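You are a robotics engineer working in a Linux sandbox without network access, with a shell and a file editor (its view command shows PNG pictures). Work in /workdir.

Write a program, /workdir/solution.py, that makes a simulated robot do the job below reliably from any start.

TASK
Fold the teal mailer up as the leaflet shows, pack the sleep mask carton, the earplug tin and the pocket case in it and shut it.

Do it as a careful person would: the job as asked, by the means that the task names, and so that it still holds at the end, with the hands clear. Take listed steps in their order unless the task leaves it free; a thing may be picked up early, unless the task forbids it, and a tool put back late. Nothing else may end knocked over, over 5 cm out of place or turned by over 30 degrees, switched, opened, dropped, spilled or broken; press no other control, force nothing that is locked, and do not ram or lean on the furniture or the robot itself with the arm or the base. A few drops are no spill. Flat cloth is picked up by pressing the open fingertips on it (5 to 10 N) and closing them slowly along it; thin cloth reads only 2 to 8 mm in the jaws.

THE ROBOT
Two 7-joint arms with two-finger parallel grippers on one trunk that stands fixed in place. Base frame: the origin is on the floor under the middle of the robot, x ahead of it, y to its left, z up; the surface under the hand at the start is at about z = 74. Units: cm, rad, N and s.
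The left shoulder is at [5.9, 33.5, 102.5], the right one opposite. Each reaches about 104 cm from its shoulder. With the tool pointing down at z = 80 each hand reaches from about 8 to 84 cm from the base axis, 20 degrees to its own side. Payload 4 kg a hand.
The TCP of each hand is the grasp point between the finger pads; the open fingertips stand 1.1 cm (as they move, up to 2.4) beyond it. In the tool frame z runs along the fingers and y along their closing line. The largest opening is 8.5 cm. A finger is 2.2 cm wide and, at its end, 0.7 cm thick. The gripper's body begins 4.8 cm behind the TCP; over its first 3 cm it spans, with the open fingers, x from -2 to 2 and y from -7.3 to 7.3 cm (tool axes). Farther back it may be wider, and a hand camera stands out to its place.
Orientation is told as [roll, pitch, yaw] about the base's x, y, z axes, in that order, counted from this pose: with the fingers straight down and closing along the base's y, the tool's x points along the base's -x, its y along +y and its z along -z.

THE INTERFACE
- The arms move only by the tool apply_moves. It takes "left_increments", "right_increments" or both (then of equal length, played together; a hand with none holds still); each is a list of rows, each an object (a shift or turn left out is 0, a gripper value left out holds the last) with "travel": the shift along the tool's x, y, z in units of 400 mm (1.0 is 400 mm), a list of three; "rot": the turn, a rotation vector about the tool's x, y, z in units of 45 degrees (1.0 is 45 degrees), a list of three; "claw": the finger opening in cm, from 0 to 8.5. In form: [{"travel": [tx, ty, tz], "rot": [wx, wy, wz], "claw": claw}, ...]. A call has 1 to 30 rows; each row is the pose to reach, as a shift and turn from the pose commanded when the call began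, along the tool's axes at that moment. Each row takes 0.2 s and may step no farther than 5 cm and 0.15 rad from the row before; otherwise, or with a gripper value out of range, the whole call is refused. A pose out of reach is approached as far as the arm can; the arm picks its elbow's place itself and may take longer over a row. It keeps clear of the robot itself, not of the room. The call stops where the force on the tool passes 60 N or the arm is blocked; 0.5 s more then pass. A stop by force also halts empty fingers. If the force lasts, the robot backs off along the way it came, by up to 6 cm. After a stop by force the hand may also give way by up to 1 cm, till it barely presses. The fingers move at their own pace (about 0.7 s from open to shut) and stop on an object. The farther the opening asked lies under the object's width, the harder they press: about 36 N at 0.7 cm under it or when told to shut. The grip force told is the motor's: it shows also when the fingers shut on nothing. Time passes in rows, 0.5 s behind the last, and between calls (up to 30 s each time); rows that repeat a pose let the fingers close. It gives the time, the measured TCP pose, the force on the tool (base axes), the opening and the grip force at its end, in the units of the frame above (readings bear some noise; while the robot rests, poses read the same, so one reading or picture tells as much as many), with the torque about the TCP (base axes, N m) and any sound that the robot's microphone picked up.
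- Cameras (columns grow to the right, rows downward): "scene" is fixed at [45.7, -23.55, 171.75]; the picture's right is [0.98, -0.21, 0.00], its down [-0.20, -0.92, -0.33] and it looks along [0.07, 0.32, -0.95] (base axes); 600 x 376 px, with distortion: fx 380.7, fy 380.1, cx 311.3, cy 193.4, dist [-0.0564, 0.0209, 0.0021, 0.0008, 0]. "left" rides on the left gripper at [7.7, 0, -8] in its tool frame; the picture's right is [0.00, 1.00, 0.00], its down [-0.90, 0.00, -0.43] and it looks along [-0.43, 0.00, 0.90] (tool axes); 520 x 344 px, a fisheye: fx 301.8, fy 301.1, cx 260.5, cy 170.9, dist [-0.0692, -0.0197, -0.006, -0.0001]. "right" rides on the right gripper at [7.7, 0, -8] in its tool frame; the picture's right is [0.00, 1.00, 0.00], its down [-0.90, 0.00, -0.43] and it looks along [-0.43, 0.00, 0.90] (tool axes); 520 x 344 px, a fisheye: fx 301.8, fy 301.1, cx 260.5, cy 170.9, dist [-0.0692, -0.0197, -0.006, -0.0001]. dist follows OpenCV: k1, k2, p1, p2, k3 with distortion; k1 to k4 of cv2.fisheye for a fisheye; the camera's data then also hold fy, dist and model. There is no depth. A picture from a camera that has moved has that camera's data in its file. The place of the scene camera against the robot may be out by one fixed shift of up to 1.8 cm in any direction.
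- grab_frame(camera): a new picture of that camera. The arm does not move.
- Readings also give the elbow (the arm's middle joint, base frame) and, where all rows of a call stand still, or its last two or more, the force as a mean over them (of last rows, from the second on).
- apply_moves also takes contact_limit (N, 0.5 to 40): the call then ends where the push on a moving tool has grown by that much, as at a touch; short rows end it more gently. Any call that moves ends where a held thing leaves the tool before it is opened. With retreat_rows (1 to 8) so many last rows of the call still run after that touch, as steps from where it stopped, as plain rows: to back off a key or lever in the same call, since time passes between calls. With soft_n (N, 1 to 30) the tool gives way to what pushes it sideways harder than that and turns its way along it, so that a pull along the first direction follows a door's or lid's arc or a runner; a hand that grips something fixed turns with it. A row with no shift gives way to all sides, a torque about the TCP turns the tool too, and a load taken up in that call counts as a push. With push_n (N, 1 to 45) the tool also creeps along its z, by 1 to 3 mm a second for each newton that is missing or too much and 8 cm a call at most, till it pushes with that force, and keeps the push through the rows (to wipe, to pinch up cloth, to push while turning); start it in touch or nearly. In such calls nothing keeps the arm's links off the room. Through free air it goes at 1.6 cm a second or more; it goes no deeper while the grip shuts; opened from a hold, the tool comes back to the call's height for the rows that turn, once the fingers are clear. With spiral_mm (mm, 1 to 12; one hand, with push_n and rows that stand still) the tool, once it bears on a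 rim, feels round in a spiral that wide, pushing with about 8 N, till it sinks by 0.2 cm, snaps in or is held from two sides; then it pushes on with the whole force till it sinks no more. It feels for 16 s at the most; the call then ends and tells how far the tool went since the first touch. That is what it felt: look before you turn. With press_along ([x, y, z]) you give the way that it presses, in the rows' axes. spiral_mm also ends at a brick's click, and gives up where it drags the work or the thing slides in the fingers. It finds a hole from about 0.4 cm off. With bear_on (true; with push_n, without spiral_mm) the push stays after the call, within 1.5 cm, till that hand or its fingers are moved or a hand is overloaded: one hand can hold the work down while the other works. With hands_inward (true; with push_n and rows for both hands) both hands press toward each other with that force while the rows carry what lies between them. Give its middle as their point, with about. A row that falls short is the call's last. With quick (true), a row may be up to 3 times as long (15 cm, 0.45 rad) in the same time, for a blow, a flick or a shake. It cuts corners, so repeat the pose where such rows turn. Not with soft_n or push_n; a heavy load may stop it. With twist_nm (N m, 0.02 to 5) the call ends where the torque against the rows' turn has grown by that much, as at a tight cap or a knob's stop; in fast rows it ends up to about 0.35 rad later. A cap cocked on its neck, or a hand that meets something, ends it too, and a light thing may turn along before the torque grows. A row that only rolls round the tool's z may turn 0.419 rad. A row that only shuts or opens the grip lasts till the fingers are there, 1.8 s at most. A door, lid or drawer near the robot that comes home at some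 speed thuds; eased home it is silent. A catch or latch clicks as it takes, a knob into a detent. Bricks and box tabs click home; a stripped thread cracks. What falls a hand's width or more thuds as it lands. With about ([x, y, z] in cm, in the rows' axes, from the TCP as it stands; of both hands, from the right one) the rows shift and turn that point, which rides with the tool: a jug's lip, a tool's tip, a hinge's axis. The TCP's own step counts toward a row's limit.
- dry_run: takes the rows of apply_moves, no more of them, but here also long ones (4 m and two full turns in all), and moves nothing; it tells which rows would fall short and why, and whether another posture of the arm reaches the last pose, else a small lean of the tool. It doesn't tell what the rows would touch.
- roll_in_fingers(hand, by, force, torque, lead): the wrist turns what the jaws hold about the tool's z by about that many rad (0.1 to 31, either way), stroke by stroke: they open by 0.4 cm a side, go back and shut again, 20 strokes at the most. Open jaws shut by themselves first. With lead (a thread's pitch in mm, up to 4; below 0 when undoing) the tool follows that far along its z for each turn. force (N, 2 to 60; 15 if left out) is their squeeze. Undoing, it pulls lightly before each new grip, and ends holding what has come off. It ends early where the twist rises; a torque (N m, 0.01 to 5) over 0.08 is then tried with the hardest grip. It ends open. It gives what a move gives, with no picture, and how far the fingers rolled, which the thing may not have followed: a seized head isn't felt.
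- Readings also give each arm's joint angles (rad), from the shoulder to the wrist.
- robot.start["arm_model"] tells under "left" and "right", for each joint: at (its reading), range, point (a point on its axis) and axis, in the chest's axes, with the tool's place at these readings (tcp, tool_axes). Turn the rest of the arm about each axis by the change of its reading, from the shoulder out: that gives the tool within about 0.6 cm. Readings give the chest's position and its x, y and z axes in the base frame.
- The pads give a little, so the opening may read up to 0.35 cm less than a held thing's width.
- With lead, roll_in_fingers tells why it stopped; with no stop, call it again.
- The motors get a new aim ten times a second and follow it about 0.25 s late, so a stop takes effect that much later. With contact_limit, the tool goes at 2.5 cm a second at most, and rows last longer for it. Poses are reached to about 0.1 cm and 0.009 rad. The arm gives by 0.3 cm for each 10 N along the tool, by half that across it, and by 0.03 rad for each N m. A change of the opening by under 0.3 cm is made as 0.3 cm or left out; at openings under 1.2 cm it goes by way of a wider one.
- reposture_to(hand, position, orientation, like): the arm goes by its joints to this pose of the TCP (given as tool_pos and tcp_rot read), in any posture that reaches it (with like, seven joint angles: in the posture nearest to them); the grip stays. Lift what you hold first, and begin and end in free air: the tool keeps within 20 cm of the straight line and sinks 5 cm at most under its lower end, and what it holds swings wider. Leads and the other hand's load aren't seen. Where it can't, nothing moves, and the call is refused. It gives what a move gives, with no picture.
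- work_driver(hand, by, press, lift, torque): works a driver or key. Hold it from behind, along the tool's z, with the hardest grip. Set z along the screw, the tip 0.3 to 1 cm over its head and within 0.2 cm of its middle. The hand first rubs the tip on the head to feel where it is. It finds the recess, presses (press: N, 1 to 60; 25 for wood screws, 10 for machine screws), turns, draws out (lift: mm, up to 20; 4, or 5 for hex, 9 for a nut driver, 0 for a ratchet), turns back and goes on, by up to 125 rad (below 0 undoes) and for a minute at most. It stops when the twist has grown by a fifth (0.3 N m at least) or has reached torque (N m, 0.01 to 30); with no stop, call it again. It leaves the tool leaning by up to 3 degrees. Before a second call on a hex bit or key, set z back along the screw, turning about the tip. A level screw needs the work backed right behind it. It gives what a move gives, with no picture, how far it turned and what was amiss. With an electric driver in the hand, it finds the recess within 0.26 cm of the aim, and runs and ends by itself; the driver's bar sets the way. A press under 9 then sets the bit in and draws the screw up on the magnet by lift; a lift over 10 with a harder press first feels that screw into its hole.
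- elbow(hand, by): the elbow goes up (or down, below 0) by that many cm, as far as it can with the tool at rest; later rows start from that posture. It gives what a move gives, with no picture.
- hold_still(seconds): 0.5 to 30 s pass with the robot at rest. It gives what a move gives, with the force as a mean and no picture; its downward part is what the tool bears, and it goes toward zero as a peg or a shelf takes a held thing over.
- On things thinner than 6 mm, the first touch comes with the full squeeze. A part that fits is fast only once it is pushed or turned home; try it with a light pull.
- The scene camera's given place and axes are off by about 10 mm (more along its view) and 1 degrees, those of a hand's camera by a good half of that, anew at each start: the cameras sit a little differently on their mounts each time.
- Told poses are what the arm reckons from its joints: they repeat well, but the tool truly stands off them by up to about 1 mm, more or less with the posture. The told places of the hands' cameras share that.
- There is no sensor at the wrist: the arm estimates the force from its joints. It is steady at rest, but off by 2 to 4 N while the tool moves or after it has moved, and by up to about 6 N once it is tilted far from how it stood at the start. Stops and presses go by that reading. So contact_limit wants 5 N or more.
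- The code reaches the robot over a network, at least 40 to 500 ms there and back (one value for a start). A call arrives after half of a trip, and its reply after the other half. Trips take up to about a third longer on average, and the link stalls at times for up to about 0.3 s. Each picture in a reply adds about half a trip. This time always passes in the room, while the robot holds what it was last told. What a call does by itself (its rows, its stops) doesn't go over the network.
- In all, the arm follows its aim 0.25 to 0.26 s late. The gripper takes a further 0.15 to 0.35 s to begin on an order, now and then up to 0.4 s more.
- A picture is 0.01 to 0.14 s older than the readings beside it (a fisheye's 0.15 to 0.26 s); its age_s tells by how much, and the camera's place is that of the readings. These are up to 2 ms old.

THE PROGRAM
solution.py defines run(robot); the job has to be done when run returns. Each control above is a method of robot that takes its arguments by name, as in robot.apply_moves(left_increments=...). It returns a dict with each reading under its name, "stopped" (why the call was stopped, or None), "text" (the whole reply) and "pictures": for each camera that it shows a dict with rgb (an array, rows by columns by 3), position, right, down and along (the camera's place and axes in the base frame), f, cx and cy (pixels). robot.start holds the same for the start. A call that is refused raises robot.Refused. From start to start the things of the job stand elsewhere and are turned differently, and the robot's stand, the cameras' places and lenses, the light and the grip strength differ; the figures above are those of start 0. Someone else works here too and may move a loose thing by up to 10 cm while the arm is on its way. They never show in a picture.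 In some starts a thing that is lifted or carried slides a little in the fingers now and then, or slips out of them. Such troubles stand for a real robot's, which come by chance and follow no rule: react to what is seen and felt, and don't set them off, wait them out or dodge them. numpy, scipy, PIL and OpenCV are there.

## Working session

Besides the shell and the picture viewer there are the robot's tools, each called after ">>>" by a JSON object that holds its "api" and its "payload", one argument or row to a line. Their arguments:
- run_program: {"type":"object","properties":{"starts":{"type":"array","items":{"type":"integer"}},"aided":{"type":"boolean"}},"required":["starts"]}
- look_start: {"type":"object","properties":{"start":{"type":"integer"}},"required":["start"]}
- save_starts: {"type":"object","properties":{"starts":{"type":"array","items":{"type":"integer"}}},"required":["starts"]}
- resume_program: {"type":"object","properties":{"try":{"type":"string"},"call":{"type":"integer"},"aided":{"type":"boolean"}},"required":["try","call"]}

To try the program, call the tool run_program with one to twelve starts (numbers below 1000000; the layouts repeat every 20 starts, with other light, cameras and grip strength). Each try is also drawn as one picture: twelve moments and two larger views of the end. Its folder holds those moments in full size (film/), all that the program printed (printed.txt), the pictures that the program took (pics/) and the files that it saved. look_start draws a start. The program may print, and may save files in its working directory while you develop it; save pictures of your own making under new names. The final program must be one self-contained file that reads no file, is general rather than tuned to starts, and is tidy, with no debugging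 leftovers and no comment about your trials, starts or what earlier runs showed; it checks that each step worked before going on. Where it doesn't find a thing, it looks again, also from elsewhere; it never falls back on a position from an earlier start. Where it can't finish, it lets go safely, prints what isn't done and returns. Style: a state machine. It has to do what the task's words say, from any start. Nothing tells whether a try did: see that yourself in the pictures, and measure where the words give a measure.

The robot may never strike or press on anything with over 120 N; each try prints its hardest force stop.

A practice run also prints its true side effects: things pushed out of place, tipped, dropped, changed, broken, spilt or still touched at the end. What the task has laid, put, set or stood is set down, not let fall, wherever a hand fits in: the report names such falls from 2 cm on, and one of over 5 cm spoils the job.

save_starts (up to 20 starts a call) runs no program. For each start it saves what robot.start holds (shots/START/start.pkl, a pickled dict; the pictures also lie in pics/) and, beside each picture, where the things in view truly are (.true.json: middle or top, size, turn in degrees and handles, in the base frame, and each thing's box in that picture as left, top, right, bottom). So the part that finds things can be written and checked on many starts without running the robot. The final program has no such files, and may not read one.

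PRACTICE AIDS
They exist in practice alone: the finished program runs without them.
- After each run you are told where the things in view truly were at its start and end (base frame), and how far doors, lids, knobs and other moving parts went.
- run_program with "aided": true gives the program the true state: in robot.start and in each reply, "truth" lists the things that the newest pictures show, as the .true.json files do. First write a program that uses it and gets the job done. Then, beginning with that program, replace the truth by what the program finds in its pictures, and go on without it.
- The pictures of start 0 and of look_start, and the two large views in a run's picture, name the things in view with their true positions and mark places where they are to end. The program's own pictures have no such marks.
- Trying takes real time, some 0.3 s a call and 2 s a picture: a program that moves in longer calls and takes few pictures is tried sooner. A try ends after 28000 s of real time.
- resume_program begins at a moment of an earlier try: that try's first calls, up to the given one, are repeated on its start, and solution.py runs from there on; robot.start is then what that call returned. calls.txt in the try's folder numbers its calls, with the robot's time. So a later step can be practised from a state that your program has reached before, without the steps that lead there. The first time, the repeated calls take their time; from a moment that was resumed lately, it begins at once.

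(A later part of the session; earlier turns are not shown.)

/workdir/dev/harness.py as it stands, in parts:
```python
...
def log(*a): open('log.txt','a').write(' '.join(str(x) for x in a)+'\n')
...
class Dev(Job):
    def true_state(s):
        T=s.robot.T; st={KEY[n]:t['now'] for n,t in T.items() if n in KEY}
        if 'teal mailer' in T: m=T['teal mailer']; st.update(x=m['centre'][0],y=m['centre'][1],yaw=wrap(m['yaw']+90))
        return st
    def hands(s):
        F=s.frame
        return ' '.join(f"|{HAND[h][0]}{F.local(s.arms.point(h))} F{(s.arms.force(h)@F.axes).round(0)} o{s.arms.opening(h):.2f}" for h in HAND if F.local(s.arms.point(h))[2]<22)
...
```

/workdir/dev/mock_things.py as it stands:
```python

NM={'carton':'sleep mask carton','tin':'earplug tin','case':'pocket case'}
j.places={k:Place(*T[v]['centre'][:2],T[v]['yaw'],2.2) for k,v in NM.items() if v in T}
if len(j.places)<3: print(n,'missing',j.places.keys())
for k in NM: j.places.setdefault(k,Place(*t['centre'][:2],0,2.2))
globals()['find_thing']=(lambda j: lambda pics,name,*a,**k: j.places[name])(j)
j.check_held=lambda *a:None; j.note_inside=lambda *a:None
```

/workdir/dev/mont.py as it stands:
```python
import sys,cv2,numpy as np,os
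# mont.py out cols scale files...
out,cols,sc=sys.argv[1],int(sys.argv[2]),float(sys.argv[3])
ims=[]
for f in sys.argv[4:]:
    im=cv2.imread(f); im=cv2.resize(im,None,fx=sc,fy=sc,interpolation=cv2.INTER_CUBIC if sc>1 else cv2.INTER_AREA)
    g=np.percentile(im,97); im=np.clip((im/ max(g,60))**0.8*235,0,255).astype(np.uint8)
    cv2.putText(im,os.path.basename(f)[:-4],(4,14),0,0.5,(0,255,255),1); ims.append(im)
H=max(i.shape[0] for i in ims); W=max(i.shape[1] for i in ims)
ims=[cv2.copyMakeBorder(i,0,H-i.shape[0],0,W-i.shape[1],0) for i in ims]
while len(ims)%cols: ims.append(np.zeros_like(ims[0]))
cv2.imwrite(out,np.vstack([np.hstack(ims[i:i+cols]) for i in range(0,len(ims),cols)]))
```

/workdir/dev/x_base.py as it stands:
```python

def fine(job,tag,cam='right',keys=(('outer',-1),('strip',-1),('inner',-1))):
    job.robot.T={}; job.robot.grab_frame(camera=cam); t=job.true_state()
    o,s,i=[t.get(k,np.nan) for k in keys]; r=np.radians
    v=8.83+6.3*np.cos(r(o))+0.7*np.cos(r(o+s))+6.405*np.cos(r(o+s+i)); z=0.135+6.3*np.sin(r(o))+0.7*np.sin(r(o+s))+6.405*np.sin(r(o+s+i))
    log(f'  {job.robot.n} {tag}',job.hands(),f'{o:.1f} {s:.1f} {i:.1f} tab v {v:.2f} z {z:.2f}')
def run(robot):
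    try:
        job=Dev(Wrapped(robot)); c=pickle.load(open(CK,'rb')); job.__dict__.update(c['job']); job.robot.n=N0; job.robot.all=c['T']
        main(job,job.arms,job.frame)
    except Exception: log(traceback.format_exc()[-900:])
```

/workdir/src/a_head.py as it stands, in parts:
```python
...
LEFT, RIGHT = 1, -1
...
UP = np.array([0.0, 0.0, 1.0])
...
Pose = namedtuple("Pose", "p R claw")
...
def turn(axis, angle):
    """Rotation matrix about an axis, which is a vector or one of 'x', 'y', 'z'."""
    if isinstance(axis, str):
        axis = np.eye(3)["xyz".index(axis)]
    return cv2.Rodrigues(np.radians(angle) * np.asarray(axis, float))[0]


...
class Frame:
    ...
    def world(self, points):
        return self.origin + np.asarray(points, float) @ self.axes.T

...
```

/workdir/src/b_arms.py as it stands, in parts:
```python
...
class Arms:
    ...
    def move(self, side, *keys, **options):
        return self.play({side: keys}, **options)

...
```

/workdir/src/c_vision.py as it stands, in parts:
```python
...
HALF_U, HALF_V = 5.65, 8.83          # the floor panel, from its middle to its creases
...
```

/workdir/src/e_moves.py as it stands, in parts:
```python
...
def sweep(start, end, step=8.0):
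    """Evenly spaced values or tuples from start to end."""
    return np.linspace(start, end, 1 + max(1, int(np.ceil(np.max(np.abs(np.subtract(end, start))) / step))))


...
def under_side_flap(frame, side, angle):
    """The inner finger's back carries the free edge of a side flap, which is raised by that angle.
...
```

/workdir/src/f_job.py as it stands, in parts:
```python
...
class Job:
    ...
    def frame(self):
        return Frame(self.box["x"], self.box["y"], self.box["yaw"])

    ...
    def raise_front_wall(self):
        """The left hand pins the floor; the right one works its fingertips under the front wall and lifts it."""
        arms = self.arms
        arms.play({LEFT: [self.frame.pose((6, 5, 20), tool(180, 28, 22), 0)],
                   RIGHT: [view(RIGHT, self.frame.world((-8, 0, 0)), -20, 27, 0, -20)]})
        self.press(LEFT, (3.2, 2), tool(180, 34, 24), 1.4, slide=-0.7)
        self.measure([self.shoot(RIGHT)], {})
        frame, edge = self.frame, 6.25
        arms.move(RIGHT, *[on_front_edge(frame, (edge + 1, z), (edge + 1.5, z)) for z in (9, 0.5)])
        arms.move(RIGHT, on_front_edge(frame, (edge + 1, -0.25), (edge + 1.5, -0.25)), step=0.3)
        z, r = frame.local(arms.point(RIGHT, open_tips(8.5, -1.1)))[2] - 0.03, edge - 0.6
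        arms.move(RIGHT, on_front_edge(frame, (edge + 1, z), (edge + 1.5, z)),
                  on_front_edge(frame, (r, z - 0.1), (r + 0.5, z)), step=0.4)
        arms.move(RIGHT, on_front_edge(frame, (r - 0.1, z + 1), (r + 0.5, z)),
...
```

View /workdir/runs/077_start4/film.png

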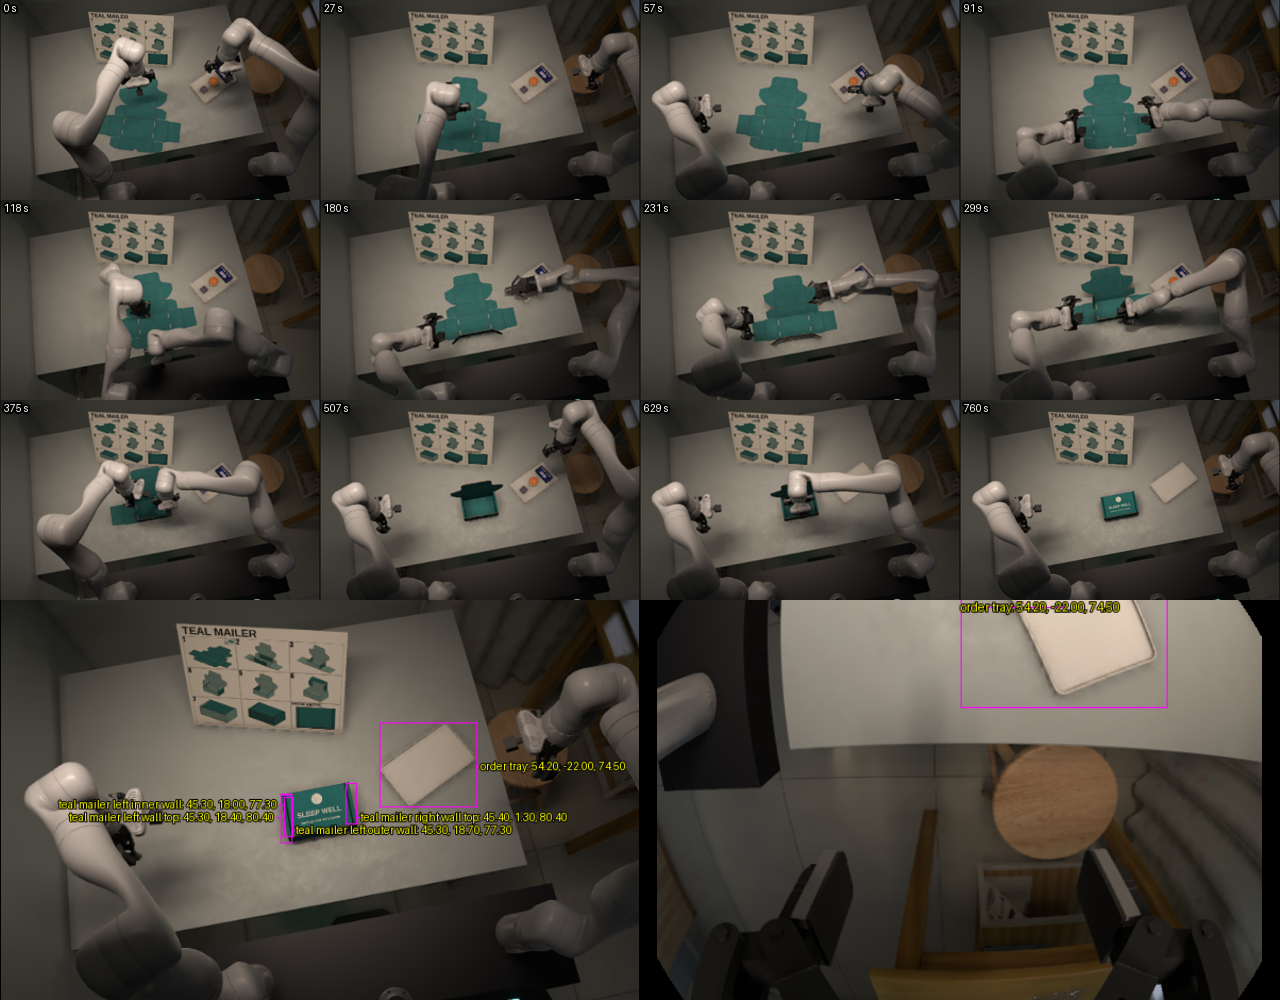

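```bash
cd /workdir; for s in 0 8; do grep -A6 "== roll_left" runs/077_start$s/log.txt | cut -c1-230; done; for s in 2 5 15 18; do echo == $s; grep -E "heard|stopped|inside|TROUBLE|shut \|" runs/077_start$s/log.txt | grep -v "held thing left" | cut -c1-170; done; grep -A12 "== roll_left" runs/077_start0/log.txt | head -1; sed -n 200,222p runs/077_start0/calls.txt | cut -c1-150
```

```text
195 == roll_left_side t=420
  202 look [46.8 10.1 -0.2] err [-0.2 -0.  -0.2] sup 0.67 
  210 half |l[-0.1  7.5  6. ] F[-1.  0.  1.] o5.03 |r[-5.6 -2.7  3.1] F[-1.  1.  2.] o0.27 [47.0, 10.0, 74.2] 0 t 0 lo6 
  221 o0.95 |l[-0.1  8.5  0.7] F[-0. -1.  0.] o0.92 |r[-5.6 -2.7  3.1] F[-2.  1.  1.] o0.27 [47.0, 10.0, 74.2] 0 t 0 lfe85 lbe85 ls20 
  225 o0.6 |l[-0.1  8.5  0.7] F[-1. -1. -0.] o0.51 |r[-5.6 -2.7  3.1] F[-1.  1.  1.] o0.27 [47.0, 10.0, 74.2] 0 t 0 lfe88 lbe87 
  229 down |l[-0.   8.5  0.3] F[-5.  2. 14.] o0.51 |r[-5.6 -2.7  3.1] F[-2.  0. -1.] o0.27 [47.0, 10.0, 74.1] 0 t 0 lo3 
  234 o0.3 |l[-0.1  8.5  0.7] F[-1.  1.  0.] o0.31 |r[-5.6 -2.7  3.1] F[-2.  2. -0.] o0.27 [47.0, 10.0, 74.2] 0 t 0 lo5 
202 == roll_left_side t=408
  209 look [45.   9.8  0.2] err [ 0.1 -0.2  0.2] sup 0.65 
  217 half |l[-0.1  7.3  6.2] F[ 1. -0.  3.] o4.99 |r[-5.6 -2.6  3.2] F[-1.  3.  4.] o0.29 [44.9, 10.0, 74.2] 0 t 0  
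  228 o0.95 |l[-0.1  8.3  0.9] F[-1. -3.  1.] o0.88 |r[-5.7 -2.6  3.2] F[-1.  3.  4.] o0.29 [44.9, 10.0, 74.2] 0 t 0 lfe88 lbe88 ls18 
  232 o0.6 |l[-0.1  8.3  0.9] F[-2. -2.  1.] o0.61 |r[-5.7 -2.6  3.2] F[0. 2. 3.] o0.29 [44.9, 10.0, 74.2] 0 t 0  
  236 down |l[-0.1  8.2  0.3] F[-1. -1. 11.] o0.61 |r[-5.7 -2.6  3.2] F[0. 2. 2.] o0.29 [44.9, 9.9, 74.2] 0 t 0 lfe90 lbe90 
  241 o0.3 |l[-0.2  8.3  0.9] F[-0.  0.  0.] o0.32 |r[-5.7 -2.6  3.2] F[0. 1. 5.] o0.29 [44.9, 9.9, 74.2] 0 t 0  
== 2
   ! 176 ['heard: click, click']
   ! 226 ['heard: click, click']
   ! 266 ["stopped in row 19 (right hand): the force on the tool changed by as much as was asked; the commanded pose now lies on the row's line, as far along as the tool 
  272 inside carton(45.3,10.0) e[ 0.4 -0.   0.3 -0.1] 0.85 carton[ 0.  -0.1  1.2]t0 tin[ 12.7 -23.3   1.3]t0 case[ 10.8 -16.6   1.3]t0
  300 inside tin(47.4,10.1) e[ 0.1  0.   0.9 -0.1] 0.79 carton[ 0.1 -0.1  1.2]t0 tin[2.4 0.  3. ]t0 case[ 10.8 -16.6   1.3]t0
  336 inside case False/True 0.15 carton[ 0.  -0.1  1.2]t0 tin[2.3 0.  3. ]t0 case[-2.1 -0.1  3. ]t0
  409 shut |l[3.6 8.1 6.9] F[-2.  1. 16.] o0.00 |r[-5.   3.7  6.3] F[-1. -1.  3.] o6.08 [45.7, 9.9, 74.1] 1 t 0 TU88 LI92 
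== 5
   ! 200 ['heard: click, click']
   ! 242 ['heard: click, click']
   ! 281 ["stopped in row 19 (right hand): the force on the tool changed by as much as was asked; the commanded pose now lies on the row's line, as far along as the tool 
  287 inside carton(45.4,10.0) e[ 0.  -0.1 -1.  -0. ] 0.66 carton[0.5 0.1 1.2]t0 tin[ 12.7 -36.3   1.3]t0 case[ 10.4 -42.9   1.3]t0
  315 inside tin(47.3,10.0) e[ 0.1 -0.1 -0.1 -0.1] 0.92 carton[0.5 0.1 1.2]t0 tin[2.3 0.1 3. ]t0 case[ 10.4 -42.9   1.3]t0
  343 inside case False/True 0.07 carton[0.5 0.1 1.2]t0 tin[2.3 0.1 3. ]t0 case[-2.4  0.   3. ]t0
  405 shut |l[3.8 8.2 6.8] F[ 1.  2. 16.] o0.00 |r[-5.   3.7  6.3] F[-0. -1.  5.] o6.05 [44.9, 9.9, 74.1] 1 t 0 TU88 LI92 BA91 
== 15
   ! 184 ['heard: click, click']
   ! 226 ['heard: click, click']
  279 inside carton(45.9,18.6) e[ 0.4 -0.1  0.4 -0. ] 0.85 carton[0.4 0.  1.2]t0 tin[ 13.3 -26.1   1.3]t0 case[  9.9 -22.4   1.3]t0
  307 inside tin(47.5,18.7) e[ 0.2 -0.   4.4 -0.1] 0.67 carton[0.4 0.  1.2]t0 tin[2.2 0.  3. ]t0 case[  9.9 -22.4   1.3]t0
  335 inside case False/True 0.1 carton[0.4 0.3 1.2]t0 tin[2.2 0.3 3. ]t0 case[-2.3  0.   3. ]t0
  407 shut |l[3.7 8.1 6.8] F[-0.  1. 18.] o0.00 |r[-5.   3.7  6.3] F[1. 2. 3.] o6.08 [45.4, 10.1, 74.1] 0 t 0 TU88 LI92 
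== 18
   ! 217 ['heard: click, click']
  263 inside carton(45.6,10.0) e[ 0.2 -0.   0.2  0.1] 0.83 carton[0.4 0.  1.2]t0 tin[  8.5 -25.8   1.3]t0 case[ 14.9 -25.6   1.3]t0
  291 inside tin(47.5,10.0) e[ 0.1  0.   4.6 -0.1] 0.45 carton[0.4 0.  1.2]t0 tin[2.4 0.  3. ]t0 case[ 14.9 -25.6   1.3]t0
  319 inside case(41.9,9.4) e[-1.  -0.6 -2.5 -0. ] 0.26 carton[0.4 0.  1.2]t0 tin[2.4 0.1 3. ]t0 case[-2.1  0.   3. ]t0
  382 shut |l[3.6 8.1 6.8] F[-1.  3. 18.] o0.00 |r[-5.   3.8  6.3] F[1. 1. 2.] o6.08 [45.0, 9.9, 74.1] 0 t 0 TU88 LI92 BA91 
195 == roll_left_side t=420
200 438.6 s apply_moves
201 441.0 s apply_moves
202 441.1 s grab_frame
203 443.8 s apply_moves
204 445.8 s apply_moves
205 447.1 s apply_moves
206 449.2 s apply_moves
207 453.3 s apply_moves
208 456.3 s apply_moves
209 456.4 s grab_frame
210 456.6 s grab_frame
211 458.2 s apply_moves
212 459.8 s apply_moves
213 461.4 s apply_moves
214 462.7 s apply_moves
215 464.1 s apply_moves
216 465.4 s apply_moves
217 466.8 s apply_moves
218 468.1 s apply_moves
219 471.8 s hold_still
220 472.0 s grab_frame
221 472.2 s grab_frame
222 474.0 s apply_moves
```

```bash
cd /workdir; cat > /tmp/x.py <<'E'
CK='/workdir/runs/077_start0/ckpt0195.pkl'; N0=202
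def main(job,arms,frame):
    job.box.update(x=47.0,y=10.0,yaw=0.0); frame=job.frame; side=LEFT; holder=RIGHT
    K=(('outer',1),('strip',1),('inner',1))
    def pk(tag):
        job.robot.T={}
        for c in ('scene','left','right'): job.robot.grab_frame(camera=c)
        t=job.true_state(); T=job.robot.T
        log(job.robot.n,tag,job.hands(),[round(t.get(k,np.nan)) for k in K],T.get('teal mailer',{}).get('centre'),T.get('teal mailer',{}).get('tilt'),T.get('left inner wall',{}).get('centre'))
    down, under = arms.goal[holder], under_side_flap(frame, side, 24)
    pivot = frame.world((0, holder * HALF_V, 0))
    tipped = [Pose(pivot + R @ (down.p - pivot), R @ down.R, None) for R in (turn(frame.axes[:, 0], side * angle) for angle in sweep(0, 18, 3))]
    outside = under._replace(p=under.p - 3.5 * under.R[:, 2])
    arms.move(side, outside._replace(p=outside.p + 13 * UP), outside); pk('out')
    arms.move(holder, *tipped); pk('tipped')
    arms.move(side, under, step=1.5); pk('under')
    arms.move(holder, *tipped[::-1]); pk('down')
    for a in (30,36,42,48): arms.move(side,under_side_flap(frame,side,a)); pk(a)
E
cat dev/x_base.py /tmp/x.py > /tmp/xx.py; dev/mk "PEEK=[]" /tmp/xx.py
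```

```text
(no output)
```

>>> {"api": "resume_program", "payload": {
  "try": "077_start0",
  "call": 202,
  "aided": true
}}

```text
start 0: the program ran to its end; ended at 460 s after 32 calls; force stops 0; side effects: order box front is still touched; order box left inner is still touched; picture: runs/078_start0/film.png
truly, at the start (base frame, cm): teal mailer middle [48.2, 17.0, 74.1], turned -74.0 degrees; sleep mask carton middle [53.4, -15.0, 75.3], turned 28.0 degrees; teal mailer inside top [48.6, 17.1, 74.3], turned -74.0 degrees; earplug tin middle [56.7, -21.7, 75.3], turned 16.0 degrees; pocket case middle [60.1, -27.8, 75.3], turned 32.0 degrees; teal mailer back wall middle [56.7, 19.4, 74.1], turned to -0.0 degrees (shut 90.0, open 0.0); teal mailer left outer wall middle [45.0, 28.6, 74.1], turned to -0.0 degrees (shut 90.0, open 0.0); teal mailer left back ear middle [53.6, 29.9, 74.1], turned to 0.0 degrees (shut 90.0, open 0.0); teal mailer front wall middle [39.7, 14.7, 74.1], turned to 0.0 degrees (shut 90.0, open 0.0); teal mailer left wall top middle [44.0, 32.0, 74.1], turned to 0.0 degrees (shut 90.0, open 0.0); teal mailer left front ear middle [36.9, 25.3, 74.1], turned to -0.0 degrees (shut 90.0, open 0.0); teal mailer lid middle [65.0, 21.7, 74.1], turned to -0.0 degrees (shut 90.0, open 0.0); teal mailer right back ear middle [59.5, 8.8, 74.1], turned to 0.0 degrees (shut 90.0, open 0.0); teal mailer right outer wall middle [51.4, 5.5, 74.1], turned to -0.0 degrees (shut 90.0, open 0.0); teal mailer left lid wing middle [62.3, 31.4, 74.1], turned to 0.0 degrees (shut 90.0, open 0.0); teal mailer left inner wall middle [43.1, 35.3, 74.1], turned to 0.0 degrees (shut 90.0, open 0.0)
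truly, at the end (base frame, cm): teal mailer middle [47.0, 10.0, 74.2], turned -90.0 degrees; sleep mask carton middle [53.4, -15.0, 75.3], turned 28.0 degrees; teal mailer inside top [47.4, 10.0, 74.3], turned -90.0 degrees; earplug tin middle [56.7, -21.7, 75.3], turned 16.0 degrees; pocket case middle [60.1, -27.8, 75.3], turned 32.0 degrees; teal mailer left inner wall middle [47.0, 25.9, 80.9], turned to 11.8 degrees (shut 90.0, open 0.0); teal mailer front wall middle [41.4, 10.0, 77.3], turned to 89.2 degrees (shut 90.0, open 0.0); teal mailer right front ear middle [43.9, 1.5, 77.2], turned to 89.5 degrees (shut 90.0, open 0.0); teal mailer right inner wall middle [47.1, 1.9, 77.3], turned to 86.3 degrees (shut 90.0, open 0.0); teal mailer left wall top middle [47.0, 24.3, 77.9], turned to 18.7 degrees (shut 90.0, open 0.0); teal mailer right wall top middle [47.1, 1.5, 80.5], turned to 93.0 degrees (shut 90.0, open 0.0); teal mailer right outer wall middle [47.1, 1.1, 77.3], turned to 89.6 degrees (shut 90.0, open 0.0); teal mailer right back ear middle [50.3, 1.5, 77.2], turned to 89.5 degrees (shut 90.0, open 0.0); teal mailer left outer wall middle [47.0, 21.5, 75.9], turned to 33.0 degrees (shut 90.0, open 0.0); teal mailer left lid wing middle [53.1, 20.0, 86.0], turned to 0.1 degrees (shut 90.0, open 0.0); teal mailer back wall middle [52.8, 10.0, 77.3], turned to 88.3 degrees (shut 90.0, open 0.0)
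truly, parts that move: teal mailer back wall turns from 90 (shut) to 0 (open) degrees: -0 at the start, -0 to 148.1 on the way, 88.3 at the end; teal mailer left outer wall turns from 90 (shut) to 0 (open) degrees: -0 at the start, -0 to 33 on the way, 33 at the end; teal mailer left back ear turns from 90 (shut) to 0 (open) degrees: 0 at the start, -22.3 to 156.5 on the way, 80.2 at the end; teal mailer front wall turns from 90 (shut) to 0 (open) degrees: 0 at the start, 0 to 155.8 on the way, 89.2 at the end; teal mailer left wall top turns from 90 (shut) to 0 (open) degrees: 0 at the start, -0.4 to 18.7 on the way, 18.7 at the end; teal mailer left front ear turns from 90 (shut) to 0 (open) degrees: -0 at the start, -61.5 to 151.3 on the way, 78.5 at the end; teal mailer lid turns from 90 (shut) to 0 (open) degrees: -0 at the start, -1.1 to 2.7 on the way, -1 at the end; teal mailer right back ear turns from 90 (shut) to 0 (open) degrees: 0 at the start, -22.3 to 150.2 on the way, 89.5 at the end
```

```bash
cd /workdir; dev/lg 1; D=$(ls -d runs/* | tail -1); ls $D/pics | tr '\n' ' '; python3 dev/mont.py /tmp/m.png 4 0.8 $(ls $D/pics/*_right.png | tail -8) 
```

```text
runs/078_start0
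206 out |l[ 0.  22.7  4.9] F[-1.  0. -0.] o0.00 |r[-5.7 -2.5  3. ] F[-0.  1.  0.] o0.27 [3, 1, 0] [47.0, 10.1, 74.2] 0 [46.9, 29.0, 74.8]
210 tipped |l[ 0.  22.7  4.9] F[-1. -0.  0.] o0.00 |r[-5.6 -3.8  4.9] F[-1.  2.  0.] o0.27 [3, 1, 0] [47.0, 9.6, 76.9] 18 [47.0, 27.3, 83.4]
214 under |l[ 0.  19.9  2.8] F[-1.  0. -1.] o0.00 |r[-5.7 -3.8  4.9] F[-1.  2.  0.] o0.27 [3, 1, 0] [47.0, 9.6, 76.9] 18 [47.0, 27.3, 83.4]
218 down |l[ 0.  20.   2.8] F[-2.  0. -2.] o0.00 |r[-5.7 -2.6  3.1] F[-1.  0.  2.] o0.27 [15, 8, 7] [47.0, 10.0, 74.2] 0 [47.0, 28.2, 77.7]
222 30 |l[ 0.1 19.8  3.9] F[-0.  1. -1.] o0.00 |r[-5.7 -2.6  3.1] F[-1.  1.  2.] o0.31 [18, 11, 10] [47.0, 10.0, 74.2] 0 [47.0, 27.8, 78.5]
226 36 |l[ 0.1 19.4  5. ] F[-1.  1. -1.] o0.00 |r[-5.7 -2.6  3.2] F[-2.  1.  3.] o0.31 [22, 14, 13] [47.0, 10.0, 74.2] 0 [46.9, 27.3, 79.3]
230 42 |l[ 0.  18.9  6.1] F[-1.  1. -0.] o0.00 |r[-5.7 -2.6  3.2] F[-2.  1.  2.] o0.31 [26, 17, 13] [47.0, 10.0, 74.2] 0 [47.0, 26.7, 80.1]
234 48 |l[ 0.1 18.5  7.1] F[0. 2. 0.] o0.54 |r[-5.7 -2.6  3.1] F[-2.  0.  0.] o0.31 [33, 19, 12] [47.0, 10.0, 74.2] 0 [47.0, 25.9, 80.9]
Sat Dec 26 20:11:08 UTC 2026
240_left.json 240_left.png 242_scene.json 242_scene.png 243_left.json 243_left.png 244_right.json 244_right.png 246_scene.json 246_scene.png 247_left.json 247_left.png 248_right.json 248_right.png 250_scene.json 250_scene.png 251_left.json 251_left.png 252_right.json 252_right.png 254_scene.json 254_scene.png 255_left.json 255_left.png 256_right.json 256_right.png 258_scene.json 258_scene.png 259_left.json 259_left.png 260_right.json 260_right.png 262_scene.json 262_scene.png 263_left.json 263_left.png 264_right.json 264_right.png 266_scene.json 266_scene.png 267_left.json 267_left.png 268_right.json 268_right.png 270_scene.json 270_scene.png 271_left.json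 271_left.png 272_right.json 272_right.png 
```

View /tmp/m.png

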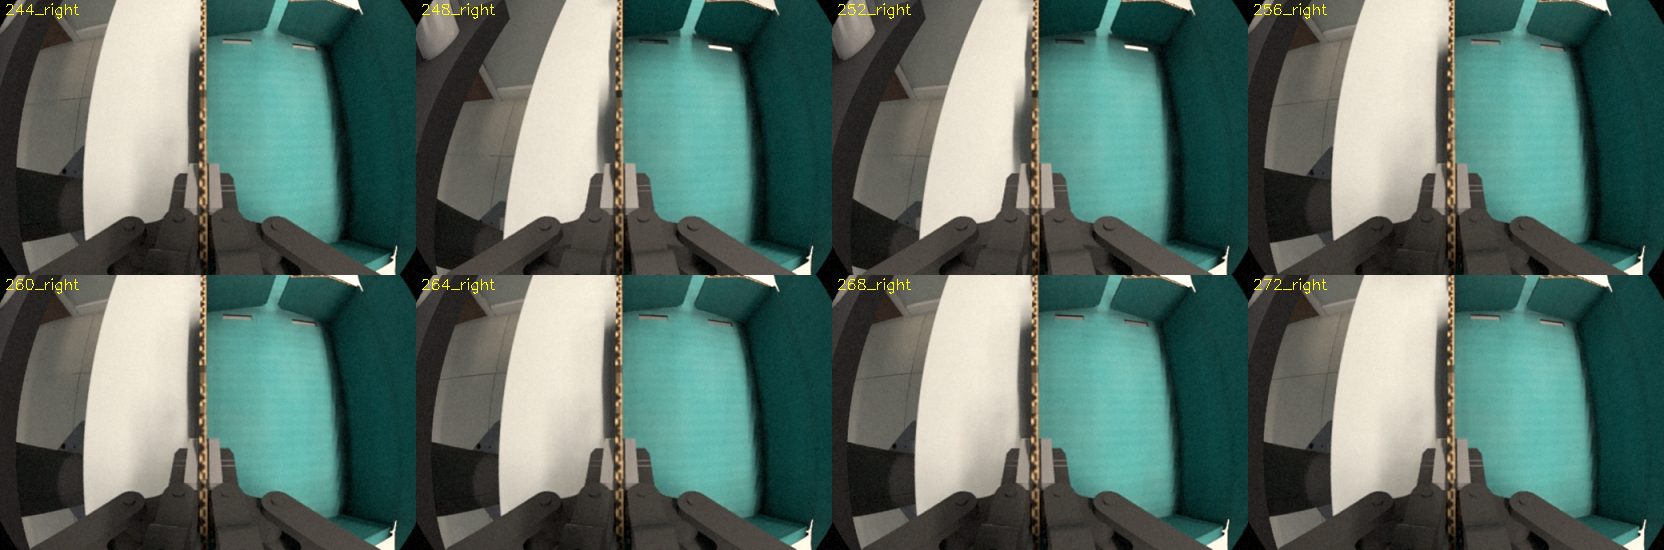

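```bash
cd /workdir; python3 - <<'E'
s=open('/tmp/x.py').read()
i=s.index("    arms.move(side, outside._replace")
s=s[:i]+'''    arms.move(side, outside._replace(p=outside.p + 13 * UP), outside)
    arms.move(holder, *tipped)
    arms.move(side, under, step=1.5)
    arms.move(holder, *tipped[::-1]); job.robot.grab_frame(camera='left'); log([job.true_state().get(k) for k in K])
    arms.move(side, *[under_side_flap(frame, side, a) for a in sweep(24, 82, 6)[:3]], step=2); pk('36')
    arms.move(side, *[under_side_flap(frame, side, a) for a in sweep(24, 82, 6)[3:]], step=2); pk('82')
'''
open('/tmp/x.py','w').write(s)
E
cat dev/x_base.py /tmp/x.py > /tmp/xx.py; dev/mk "PEEK=[]" /tmp/xx.py; awk '$1>=203 && $1<=208 {print}' runs/077_start0/joints.txt | cut -d' ' -f1-17;  awk '$1>=202 && $1<=207 {print}' runs/077_start4/joints.txt | cut -d' ' -f1-17; cat runs/078_start0/joints.txt | cut -d' ' -f1-17
```

```text
203.00 46.98 34.72 80.46 -0.57 0.76 0.82 28.79 60.29 125.00 -0.86 1.01 -0.46 1.71 -0.45 1.02 2.93
204.00 46.95 34.70 80.48 -0.56 0.76 0.83 28.80 60.19 125.20 -0.86 1.01 -0.46 1.71 -0.45 1.02 2.93
205.00 46.87 31.90 78.28 -0.56 0.76 0.83 29.19 61.61 122.81 -0.87 1.07 -0.56 1.75 -0.39 0.90 2.87
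206.00 46.89 31.94 78.28 -0.56 0.76 0.83 29.19 61.61 122.81 -0.87 1.07 -0.56 1.75 -0.39 0.90 2.87
207.00 46.93 24.29 86.92 -0.00 0.00 0.00 27.70 38.80 138.11 -0.23 0.57 -0.64 1.85 0.43 0.86 2.52
208.00 46.92 17.63 82.44 -0.00 0.00 0.00 32.09 34.40 135.49 -0.03 0.68 -0.58 1.83 0.50 0.78 2.33
202.00 45.09 34.61 80.47 -0.58 0.75 0.81 27.70 60.70 125.60 -0.89 1.00 -0.47 1.76 -0.45 1.00 2.97
203.00 45.06 34.57 80.48 -0.57 0.75 0.81 27.69 60.60 125.69 -0.89 0.99 -0.47 1.77 -0.45 0.99 2.97
204.00 45.04 31.77 78.30 -0.57 0.75 0.81 28.29 62.00 123.29 -0.90 1.06 -0.56 1.81 -0.39 0.87 2.91
205.00 45.08 31.82 78.31 -0.57 0.75 0.81 28.29 61.89 123.28 -0.90 1.06 -0.56 1.81 -0.39 0.87 2.91
206.00 45.05 24.16 87.00 0.00 0.00 0.00 26.40 38.29 138.91 -0.22 0.53 -0.63 1.91 0.42 0.84 2.51
207.00 45.05 17.54 82.59 0.00 0.00 0.00 30.99 34.00 136.41 -0.01 0.64 -0.57 1.89 0.49 0.75 2.31
203.00 47.03 34.64 80.34 -0.58 0.75 0.81 28.81 60.41 124.90 -0.86 1.02 -0.46 1.71 -0.45 1.02 2.94
207.00 47.02 34.63 80.37 -0.57 0.75 0.81 28.81 60.31 125.00 -0.86 1.01 -0.46 1.71 -0.45 1.02 2.94
211.00 47.01 31.82 78.27 -0.57 0.75 0.81 29.30 61.60 122.69 -0.87 1.08 -0.56 1.75 -0.39 0.89 2.88
215.00 47.02 31.85 78.26 -0.57 0.75 0.81 29.30 61.60 122.69 -0.87 1.08 -0.56 1.75 -0.39 0.89 2.88
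219.00 47.09 31.44 79.64 -0.55 0.56 0.71 27.80 60.50 125.72 -0.88 0.99 -0.68 1.81 -0.21 0.78 2.81
223.00 47.07 30.82 80.98 -0.50 0.39 0.60 27.10 58.60 128.30 -0.86 0.92 -0.77 1.86 -0.01 0.72 2.72
227.00 47.00 29.99 82.26 -0.42 0.23 0.48 27.08 54.30 132.00 -0.77 0.81 -0.76 1.90 0.07 0.68 2.71
231.00 47.07 29.25 83.39 -0.32 0.11 0.33 27.21 49.90 134.70 -0.65 0.71 -0.73 1.91 0.18 0.69 2.70
```

>>> {"api": "resume_program", "payload": {
  "try": "077_start0",
  "call": 202,
  "aided": true
}}

```text
start 0: the program ran to its end; ended at 456 s after 13 calls; force stops 0; side effects: order box front is still touched; order box left inner is still touched; picture: runs/079_start0/film.png
truly, at the start (base frame, cm): teal mailer middle [48.2, 17.0, 74.1], turned -74.0 degrees; sleep mask carton middle [53.4, -15.0, 75.3], turned 28.0 degrees; teal mailer inside top [48.6, 17.1, 74.3], turned -74.0 degrees; earplug tin middle [56.7, -21.7, 75.3], turned 16.0 degrees; pocket case middle [60.1, -27.8, 75.3], turned 32.0 degrees; teal mailer back wall middle [56.7, 19.4, 74.1], turned to -0.0 degrees (shut 90.0, open 0.0); teal mailer left outer wall middle [45.0, 28.6, 74.1], turned to -0.0 degrees (shut 90.0, open 0.0); teal mailer left back ear middle [53.6, 29.9, 74.1], turned to 0.0 degrees (shut 90.0, open 0.0); teal mailer front wall middle [39.7, 14.7, 74.1], turned to 0.0 degrees (shut 90.0, open 0.0); teal mailer left wall top middle [44.0, 32.0, 74.1], turned to 0.0 degrees (shut 90.0, open 0.0); teal mailer left front ear middle [36.9, 25.3, 74.1], turned to -0.0 degrees (shut 90.0, open 0.0); teal mailer lid middle [65.0, 21.7, 74.1], turned to -0.0 degrees (shut 90.0, open 0.0); teal mailer right back ear middle [59.5, 8.8, 74.1], turned to 0.0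 degrees (shut 90.0, open 0.0); teal mailer right outer wall middle [51.4, 5.5, 74.1], turned to -0.0 degrees (shut 90.0, open 0.0); teal mailer left lid wing middle [62.3, 31.4, 74.1], turned to 0.0 degrees (shut 90.0, open 0.0); teal mailer left inner wall middle [43.1, 35.3, 74.1], turned to 0.0 degrees (shut 90.0, open 0.0)
truly, at the end (base frame, cm): teal mailer middle [47.1, 10.0, 74.2], turned -90.0 degrees; sleep mask carton middle [53.4, -15.0, 75.3], turned 28.0 degrees; teal mailer inside top [47.5, 10.0, 74.3], turned -90.0 degrees; earplug tin middle [56.7, -21.7, 75.3], turned 16.0 degrees; pocket case middle [60.1, -27.8, 75.3], turned 32.0 degrees; teal mailer front wall middle [41.4, 10.0, 77.3], turned to 89.7 degrees (shut 90.0, open 0.0); teal mailer left inner wall middle [47.1, 20.9, 83.4], turned to 10.4 degrees (shut 90.0, open 0.0); teal mailer right front ear middle [43.9, 1.5, 77.2], turned to 89.5 degrees (shut 90.0, open 0.0); teal mailer right inner wall middle [47.1, 1.8, 77.3], turned to 86.4 degrees (shut 90.0, open 0.0); teal mailer left wall top middle [47.1, 21.7, 80.1], turned to 32.7 degrees (shut 90.0, open 0.0); teal mailer right wall top middle [47.1, 1.5, 80.5], turned to 93.0 degrees (shut 90.0, open 0.0); teal mailer left lid wing middle [53.2, 20.0, 86.0], turned to 0.1 degrees (shut 90.0, open 0.0); teal mailer right outer wall middle [47.0, 1.1, 77.3], turned to 89.6 degrees (shut 90.0, open 0.0); teal mailer right back ear middle [50.3, 1.5, 77.2], turned to 89.5 degrees (shut 90.0, open 0.0); teal mailer left outer wall middle [47.1, 20.3, 77.0], turned to 62.2 degrees (shut 90.0, open 0.0); teal mailer left front ear middle [43.9, 18.6, 77.2], turned to 87.4 degrees (shut 90.0, open 0.0)
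truly, parts that move: teal mailer back wall turns from 90 (shut) to 0 (open) degrees: -0 at the start, -0 to 89.6 on the way, 89.3 at the end; teal mailer left outer wall turns from 90 (shut) to 0 (open) degrees: -0 at the start, -0 to 62.2 on the way, 62.2 at the end; teal mailer left back ear turns from 90 (shut) to 0 (open) degrees: 0 at the start, 0 to 79.9 on the way, 79.8 at the end; teal mailer front wall turns from 90 (shut) to 0 (open) degrees: 0 at the start, 0 to 90 on the way, 89.7 at the end; teal mailer left wall top turns from 90 (shut) to 0 (open) degrees: 0 at the start, 0 to 32.9 on the way, 32.7 at the end; teal mailer left front ear turns from 90 (shut) to 0 (open) degrees: -0 at the start, -0 to 87.4 on the way, 87.4 at the end; teal mailer lid turns from 90 (shut) to 0 (open) degrees: -0 at the start, -1 to -0 on the way, -1 at the end; teal mailer right back ear turns from 90 (shut) to 0 (open) degrees: 0 at the start, 0 to 89.5 on the way, 89.5 at the end
```

```bash
cd /workdir; dev/lg 1; D=$(ls -d runs/* | tail -1); python3 dev/mont.py /tmp/m.png 3 1 $(ls $D/pics/*_left.png | tail -3) $(ls runs/078_start0/pics/*_left.png | sed -n '4p;5p;6p')
```

```text
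runs/079_start0
[15.3, 7.7, 6.8]
211 36 |l[ 0.  19.4  5. ] F[-2.  2. -2.] o0.00 |r[-5.6 -2.6  3.2] F[-1.  0.  2.] o0.31 [21, 14, 13] [47.0, 10.0, 74.2] 1 [47.0, 27.3, 79.2]
215 82 |l[ 0.  14.2 10.5] F[-0.  2.  0.] o5.03 |r[-5.6 -2.6  3.1] F[-1.  1.  0.] o0.27 [62, 33, 10] [47.1, 10.0, 74.2] 0 [47.1, 20.9, 83.4]
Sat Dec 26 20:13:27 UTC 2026
```

View /tmp/m.png

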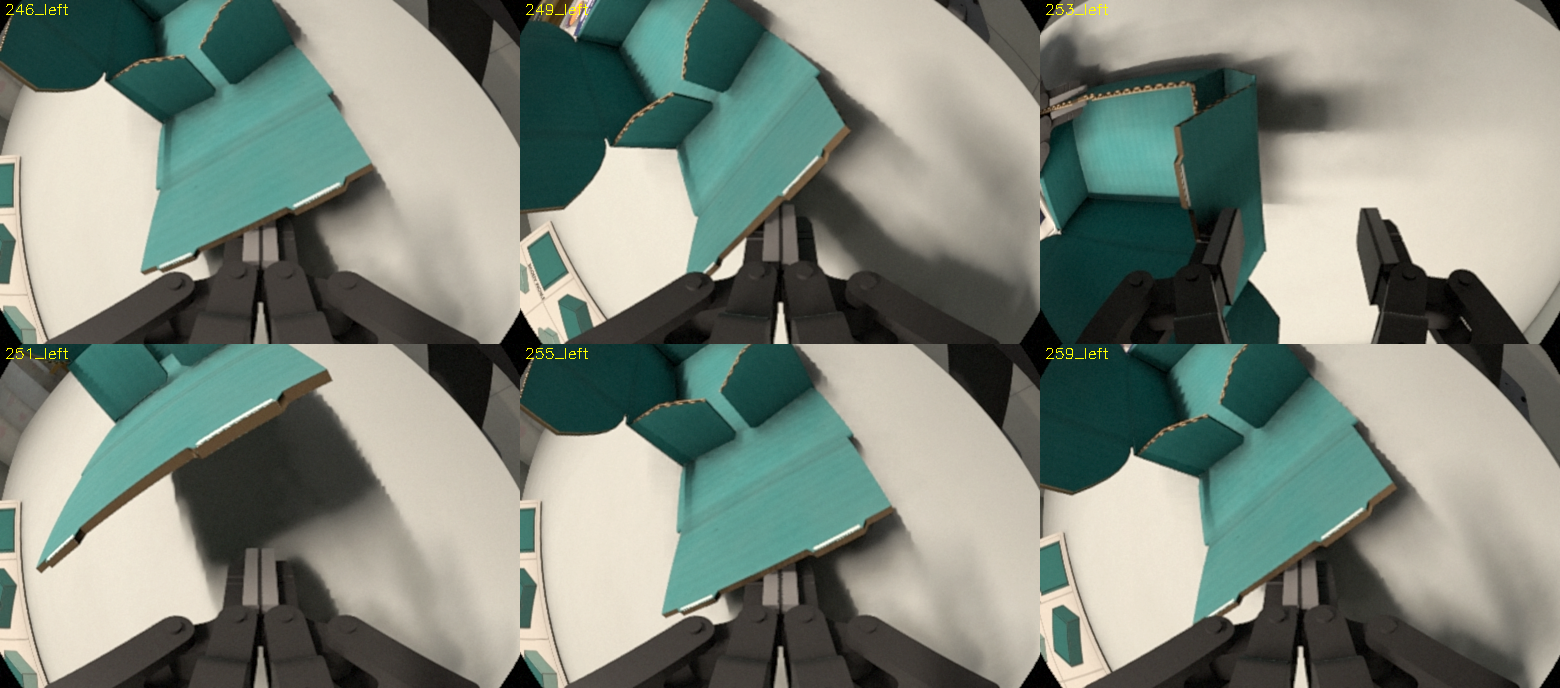

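```bash
cd /workdir; tail -6 runs/077_start10/joints.txt; python3 dev/mock.py "[10]" raise_front_wall; cat dev/kin.py | head -60
```

```text
57.00 45.82 41.53 93.86 -0.46 0.48 1.19 20.11 44.51 140.40 -0.65 0.45 0.04 1.90 -0.73 1.11 2.96 45.90 13.54 93.69 0.46 0.48 -1.19 26.10 -24.50 138.50 0.43 0.55 -0.46 1.79 0.07 0.23 1.02
60.00 45.84 41.53 93.85 -0.46 0.48 1.19 20.18 44.50 140.39 -0.65 0.45 0.04 1.89 -0.73 1.11 2.96 45.87 13.53 93.60 0.46 0.48 -1.19 26.08 -24.42 138.41 0.43 0.55 -0.46 1.79 0.07 0.23 1.02
61.00 54.57 33.47 95.88 0.41 -0.48 3.06 39.78 33.79 127.50 -0.01 0.93 0.47 0.92 -0.56 1.96 0.34 41.26 20.28 90.72 0.33 0.12 -0.33 32.32 -17.89 131.61 0.54 0.81 -0.66 1.31 0.35 0.86 1.63
62.00 52.09 30.46 77.74 0.47 -0.58 3.02 44.90 32.29 118.49 0.04 1.18 0.44 1.08 -0.62 1.70 0.45 41.25 20.28 90.71 0.33 0.12 -0.33 32.32 -17.89 131.61 0.54 0.81 -0.66 1.31 0.35 0.86 1.63
63.00 52.01 30.48 76.64 0.48 -0.56 3.01 45.00 32.39 118.31 0.03 1.18 0.43 1.10 -0.62 1.66 0.47 41.24 20.27 90.72 0.33 0.12 -0.33 32.32 -17.89 131.61 0.54 0.81 -0.66 1.31 0.35 0.86 1.64
65.00 52.00 30.49 76.64 0.48 -0.56 3.02 44.99 32.49 118.40 0.03 1.18 0.43 1.10 -0.63 1.66 0.47 34.13 26.36 84.37 0.03 0.00 0.04 28.80 -4.31 123.30 0.92 1.06 -0.58 0.89 0.51 1.28 1.80
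10 e32 end(47,15) t605: [square_up y59@6] [raise_front_wall y59@13 arms8@10] [raise_back_wall y59@0] [fold_left_ears y66@8] [fold_right_ears y59@0] [roll_right_side y59@29] [roll_left_side y64@6] [shut_lid y60@2]
8 [54.4 33.9 96. ] [ 38.9  37.3 128.4] [-0.1  0.9  0.2  0.9 -0.4  1.9  0.3] 0.0 | [40.9 21.1 91. ] [ 31.3 -16.9 132. ]
9 [51.9 31.  77.9] [ 44.2  36.5 119.8] [-0.1  1.1  0.2  1.1 -0.4  1.6  0.3] 0.0 | [40.9 21.1 91. ] [ 31.3 -16.9 132. ]
10 [51.2 31.  75.5] [ 44.6  36.6 118.8] [-0.1  1.2  0.2  1.1 -0.4  1.6  0.4] 0.0 | [40.9 21.1 91. ] [ 31.3 -16.9 132. ]
11 [51.2 31.  75.5] [ 44.6  36.6 118.8] [-0.1  1.2  0.2  1.1 -0.4  1.6  0.4] 0 | [33.2 27.7 75.6] [ 28.2  -1.  118.4]
12 [51.2 31.  75.5] [ 44.6  36.6 118.8] [-0.1  1.2  0.2  1.1 -0.4  1.6  0.4] 0 | [33.2 27.7 74.8] [ 28.3  -0.8 118. ]
13 [51.2 31.  75.5] [ 44.6  36.6 118.8] [-0.1  1.2  0.2  1.1 -0.4  1.6  0.4] 0 | [34.8 27.7 74.8] [ 29.   -1.2 117.6]
14 [51.2 31.  75.5] [ 44.6  36.6 118.8] [-0.1  1.2  0.2  1.1 -0.4  1.6  0.4] 0 | [34.9 27.9 75.4] [ 28.6  -0.9 117.5]
15 [51.2 31.  75.5] [ 44.6  36.6 118.8] [-0.1  1.2  0.2  1.1 -0.4  1.6  0.4] 0 | [45.1 27.9 76.8] [ 29.5  -0.7 115.7]
17 [51.2 31.  75.5] [ 44.6  36.6 118.8] [-0.1  1.2  0.2  1.1 -0.4  1.6  0.4] 0 | [40.5 27.9 80.1] [ 27.5  -1.2 119.9]
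18 [51.2 31.  75.5] [ 44.6  36.6 118.8] [-0.1  1.2  0.2  1.1 -0.4  1.6  0.4] 0 | [34.2 27.8 82.9] [ 24.5  -1.7 123.6]
19 [51.2 31.  75.5] [ 44.6  36.6 118.8] [-0.1  1.2  0.2  1.1 -0.4  1.6  0.4] 0 | [39.7  9.  94.3] [ 28.2 -27.  137.7]
20 [51.2 31.  78. ] [ 43.9  36.5 120.4] [-0.1  1.1  0.2  1.1 -0.4  1.6  0.4] 0.0 | [39.7  9.  94.3] [ 28.2 -27.  137.7]
21 [42.9 41.9 98.9] [  9.4  51.4 140.2] [-1.4  0.5 -0.9  1.9 -0.3  1.1  2.6] 0.0 | [42.9 14.1 98.9] [ 21.6 -25.6 140.9]
import numpy as np
from scipy.spatial.transform import Rotation as Rot
from geo import load
def rodr(a,t):
    K=np.array([[0,-a[2],a[1]],[a[2],0,-a[0]],[-a[1],a[0],0]]); return np.eye(3)+np.sin(t)*K+(1-np.cos(t))*K@K
class Arm:
    def __init__(s,m,chest):
        s.at=np.array(m['at']); s.lim=np.array(m['range']); s.pt=np.array(m['point'])+chest
        s.ax=np.array(m['axis']); s.ax/=np.linalg.norm(s.ax,axis=1)[:,None]; s.tcp=np.array(m['tcp'])+chest; s.R=np.array(m['tool_axes']).T
    def fk(s,q):
        R=np.eye(3); t=np.zeros(3); P=[];A=[]
        for i in range(7):
            P.append(R@s.pt[i]+t); A.append(R@s.ax[i])
            Q=rodr(s.ax[i],q[i]-s.at[i]); t=t+R@(s.pt[i]-Q@s.pt[i]); R=R@Q
        return R@s.tcp+t,R@s.R,np.array(P),np.array(A)
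    def ik(s,p,R,q0,n=60,pref=None,clip=True):
        q=np.array(q0,float)
        for k in range(n):
            t,Q,P,A=s.fk(q)
            e=np.r_[(p-t)/30,Rot.from_matrix(R@Q.T).as_rotvec()]
            J=np.vstack([np.cross(A,t-P).T/30,A.T])
            Ji=J.T@np.linalg.inv(J@J.T+1e-4*np.eye(6)); d=Ji@e
            if pref is not None: d+=(np.eye(7)-Ji@J)@(pref(q))*(k<n-8)
            elif np.linalg.norm(e)<1e-4: break
            q+=d*min(1,0.4/max(abs(d).max(),1e-9))
            if clip: q=np.clip(q,s.lim[:,0],s.lim[:,1])
        t,Q,P,A=s.fk(q)
        return q,np.linalg.norm(p-t)+30*Rot.from_matrix(R@Q.T).magnitude(),P
S=load(0); ARM={h:Arm(S['arm_model'][h],np.array(S['chest position'])) for h in ('left','right')}
def track(A,p,R,q0,g=0.0,gu=0.0,W=None,n=12):
    q=np.array(q0,float); lo,hi=A.lim[:,0],A.lim[:,1]; W=np.ones(7) if W is None else np.array(W,float)
    for k in range(n):
        t,Q,P,X=A.fk(q); e=np.r_[(p-t)/30,Rot.from_matrix(R@Q.T).as_rotvec()]
        if k and np.linalg.norm(e)<2e-4: break
        J=np.vstack([np.cross(X,t-P).T/30,X.T]); w=W.copy()
        for _ in range(3):
            Ji=(w[:,None]*J.T)@np.linalg.inv((J*w)@J.T+1e-5*np.eye(6)); d=Ji@e
            if k==0:
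                up=np.r_[np.cross(X[:3],P[3]-P[:3])[:,2]/30,0,0,0,0]; x=(q-(lo+hi)/2)/((hi-lo)/2)
                d=d+(np.eye(7)-Ji@J)@(w*(-g*x**3+gu*up))
            bad=((q+d>hi)|(q+d<lo))&(w>1e-3)
            if not bad.any(): break
            w[bad]=1e-4
        q=np.clip(q+d*min(1,0.4/max(abs(d).max(),1e-9)),lo,hi)
    t,Q,P,X=A.fk(q)
    return q,np.linalg.norm(p-t)+30*Rot.from_matrix(R@Q.T).magnitude(),P
```

```bash
cd /workdir; cp src/f_job.py /tmp/f_keep.py; for o in "180, 30, 33" "180, 25, 40" "160, 30, 33" "150, 34, 24"; do cp /tmp/f_keep.py src/f_job.py; sed -i "s/tool(180, 34, 24)/tool($o)/; s/tool(180, 28, 22)/tool($o)/" src/f_job.py; echo "== $o"; python3 dev/mock.py "[0,1,2,6,9,10,13,17,18]" | sed 's/\[\(square_up\|fold_left\|fold_right\|roll_\|shut\)[^]]*\]//g'; done; cp /tmp/f_keep.py src/f_job.py; for s in 0 2 4 5 8 15 18; do n=$(grep "== raise_front" runs/077_start$s/log.txt | cut -d' ' -f1); awk -v n=$n '$1==n+3 {print $2,$3,$4,"elbow",$8,$9,$10}' runs/077_start$s/joints.txt; done
```

```text
== 180, 30, 33
0 e32 end(47,10) t565: 
1 e22 end(45,10) t577:  [raise_front_wall arms13@6] 
2 e22 end(45,10) t594: 
6 e19 end(45,13) t588:  [raise_front_wall arms12@6]  
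9 e27 end(45,10) t584: [raise_front_wall arms11@3]  
10 e32 end(47,15) t605:  [raise_front_wall y59@13 arms10@10] [raise_back_wall y59@0]     
13 e28 end(45,10) t599:  [raise_front_wall arms13@6] 
17 e28 end(45,10) t599: [raise_front_wall arms12@6] 
18 e21 end(45,10) t562: 
== 180, 25, 40
0 e32 end(47,10) t565: 
1 e22 end(45,10) t577:  [raise_front_wall arms14@6] 
2 e22 end(45,10) t594: 
6 e19 end(45,13) t588:  [raise_front_wall arms13@10]  
9 e27 end(45,10) t584: [raise_front_wall arms12@6]  
10 e32 end(47,15) t605:  [raise_front_wall y59@13 arms11@10] [raise_back_wall y59@0]     
13 e28 end(45,10) t599:  [raise_front_wall arms14@6] 
17 e28 end(45,10) t599: [raise_front_wall arms14@6] 
18 e21 end(45,10) t562: 
== 160, 30, 33
0 e32 end(47,10) t564: 
1 e22 end(45,10) t576:  [raise_front_wall arms13@6] 
2 e22 end(45,10) t593: 
6 e19 end(45,13) t587:  [raise_front_wall arms12@6]  
9 e27 end(45,10) t583: [raise_front_wall arms11@3]  
10 e32 end(47,15) t604:  [raise_front_wall y59@13 arms10@10] [raise_back_wall y59@0]     
13 e28 end(45,10) t598:  [raise_front_wall arms13@6] 
17 e28 end(45,10) t599: [raise_front_wall arms13@6] 
18 e21 end(45,10) t562: 
== 150, 34, 24
0 e32 end(47,10) t564: 
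1 e22 end(45,10) t576:  [raise_front_wall arms12@6] 
2 e22 end(45,10) t593: 
6 e19 end(45,13) t587:  [raise_front_wall arms11@6]  
9 e27 end(45,10) t583: [raise_front_wall arms10@3]  
10 e32 end(47,15) t604:  [raise_front_wall y59@13 arms12@6] [raise_back_wall y59@0]     
13 e28 end(45,10) t598:  [raise_front_wall arms12@6] 
17 e28 end(45,10) t598: [raise_front_wall arms11@6] 
18 e21 end(45,10) t561: 
52.21 17.40 76.68 elbow 43.90 26.48 119.60
41.62 17.73 76.68 elbow 40.20 22.30 124.62
42.00 17.24 76.66 elbow 40.11 21.18 124.11
47.45 16.95 76.67 elbow 41.69 19.10 119.90
42.01 16.93 76.68 elbow 40.18 22.37 124.61
42.16 17.33 76.67 elbow 40.39 23.41 124.71
42.59 16.74 76.67 elbow 40.32 21.09 123.79
```

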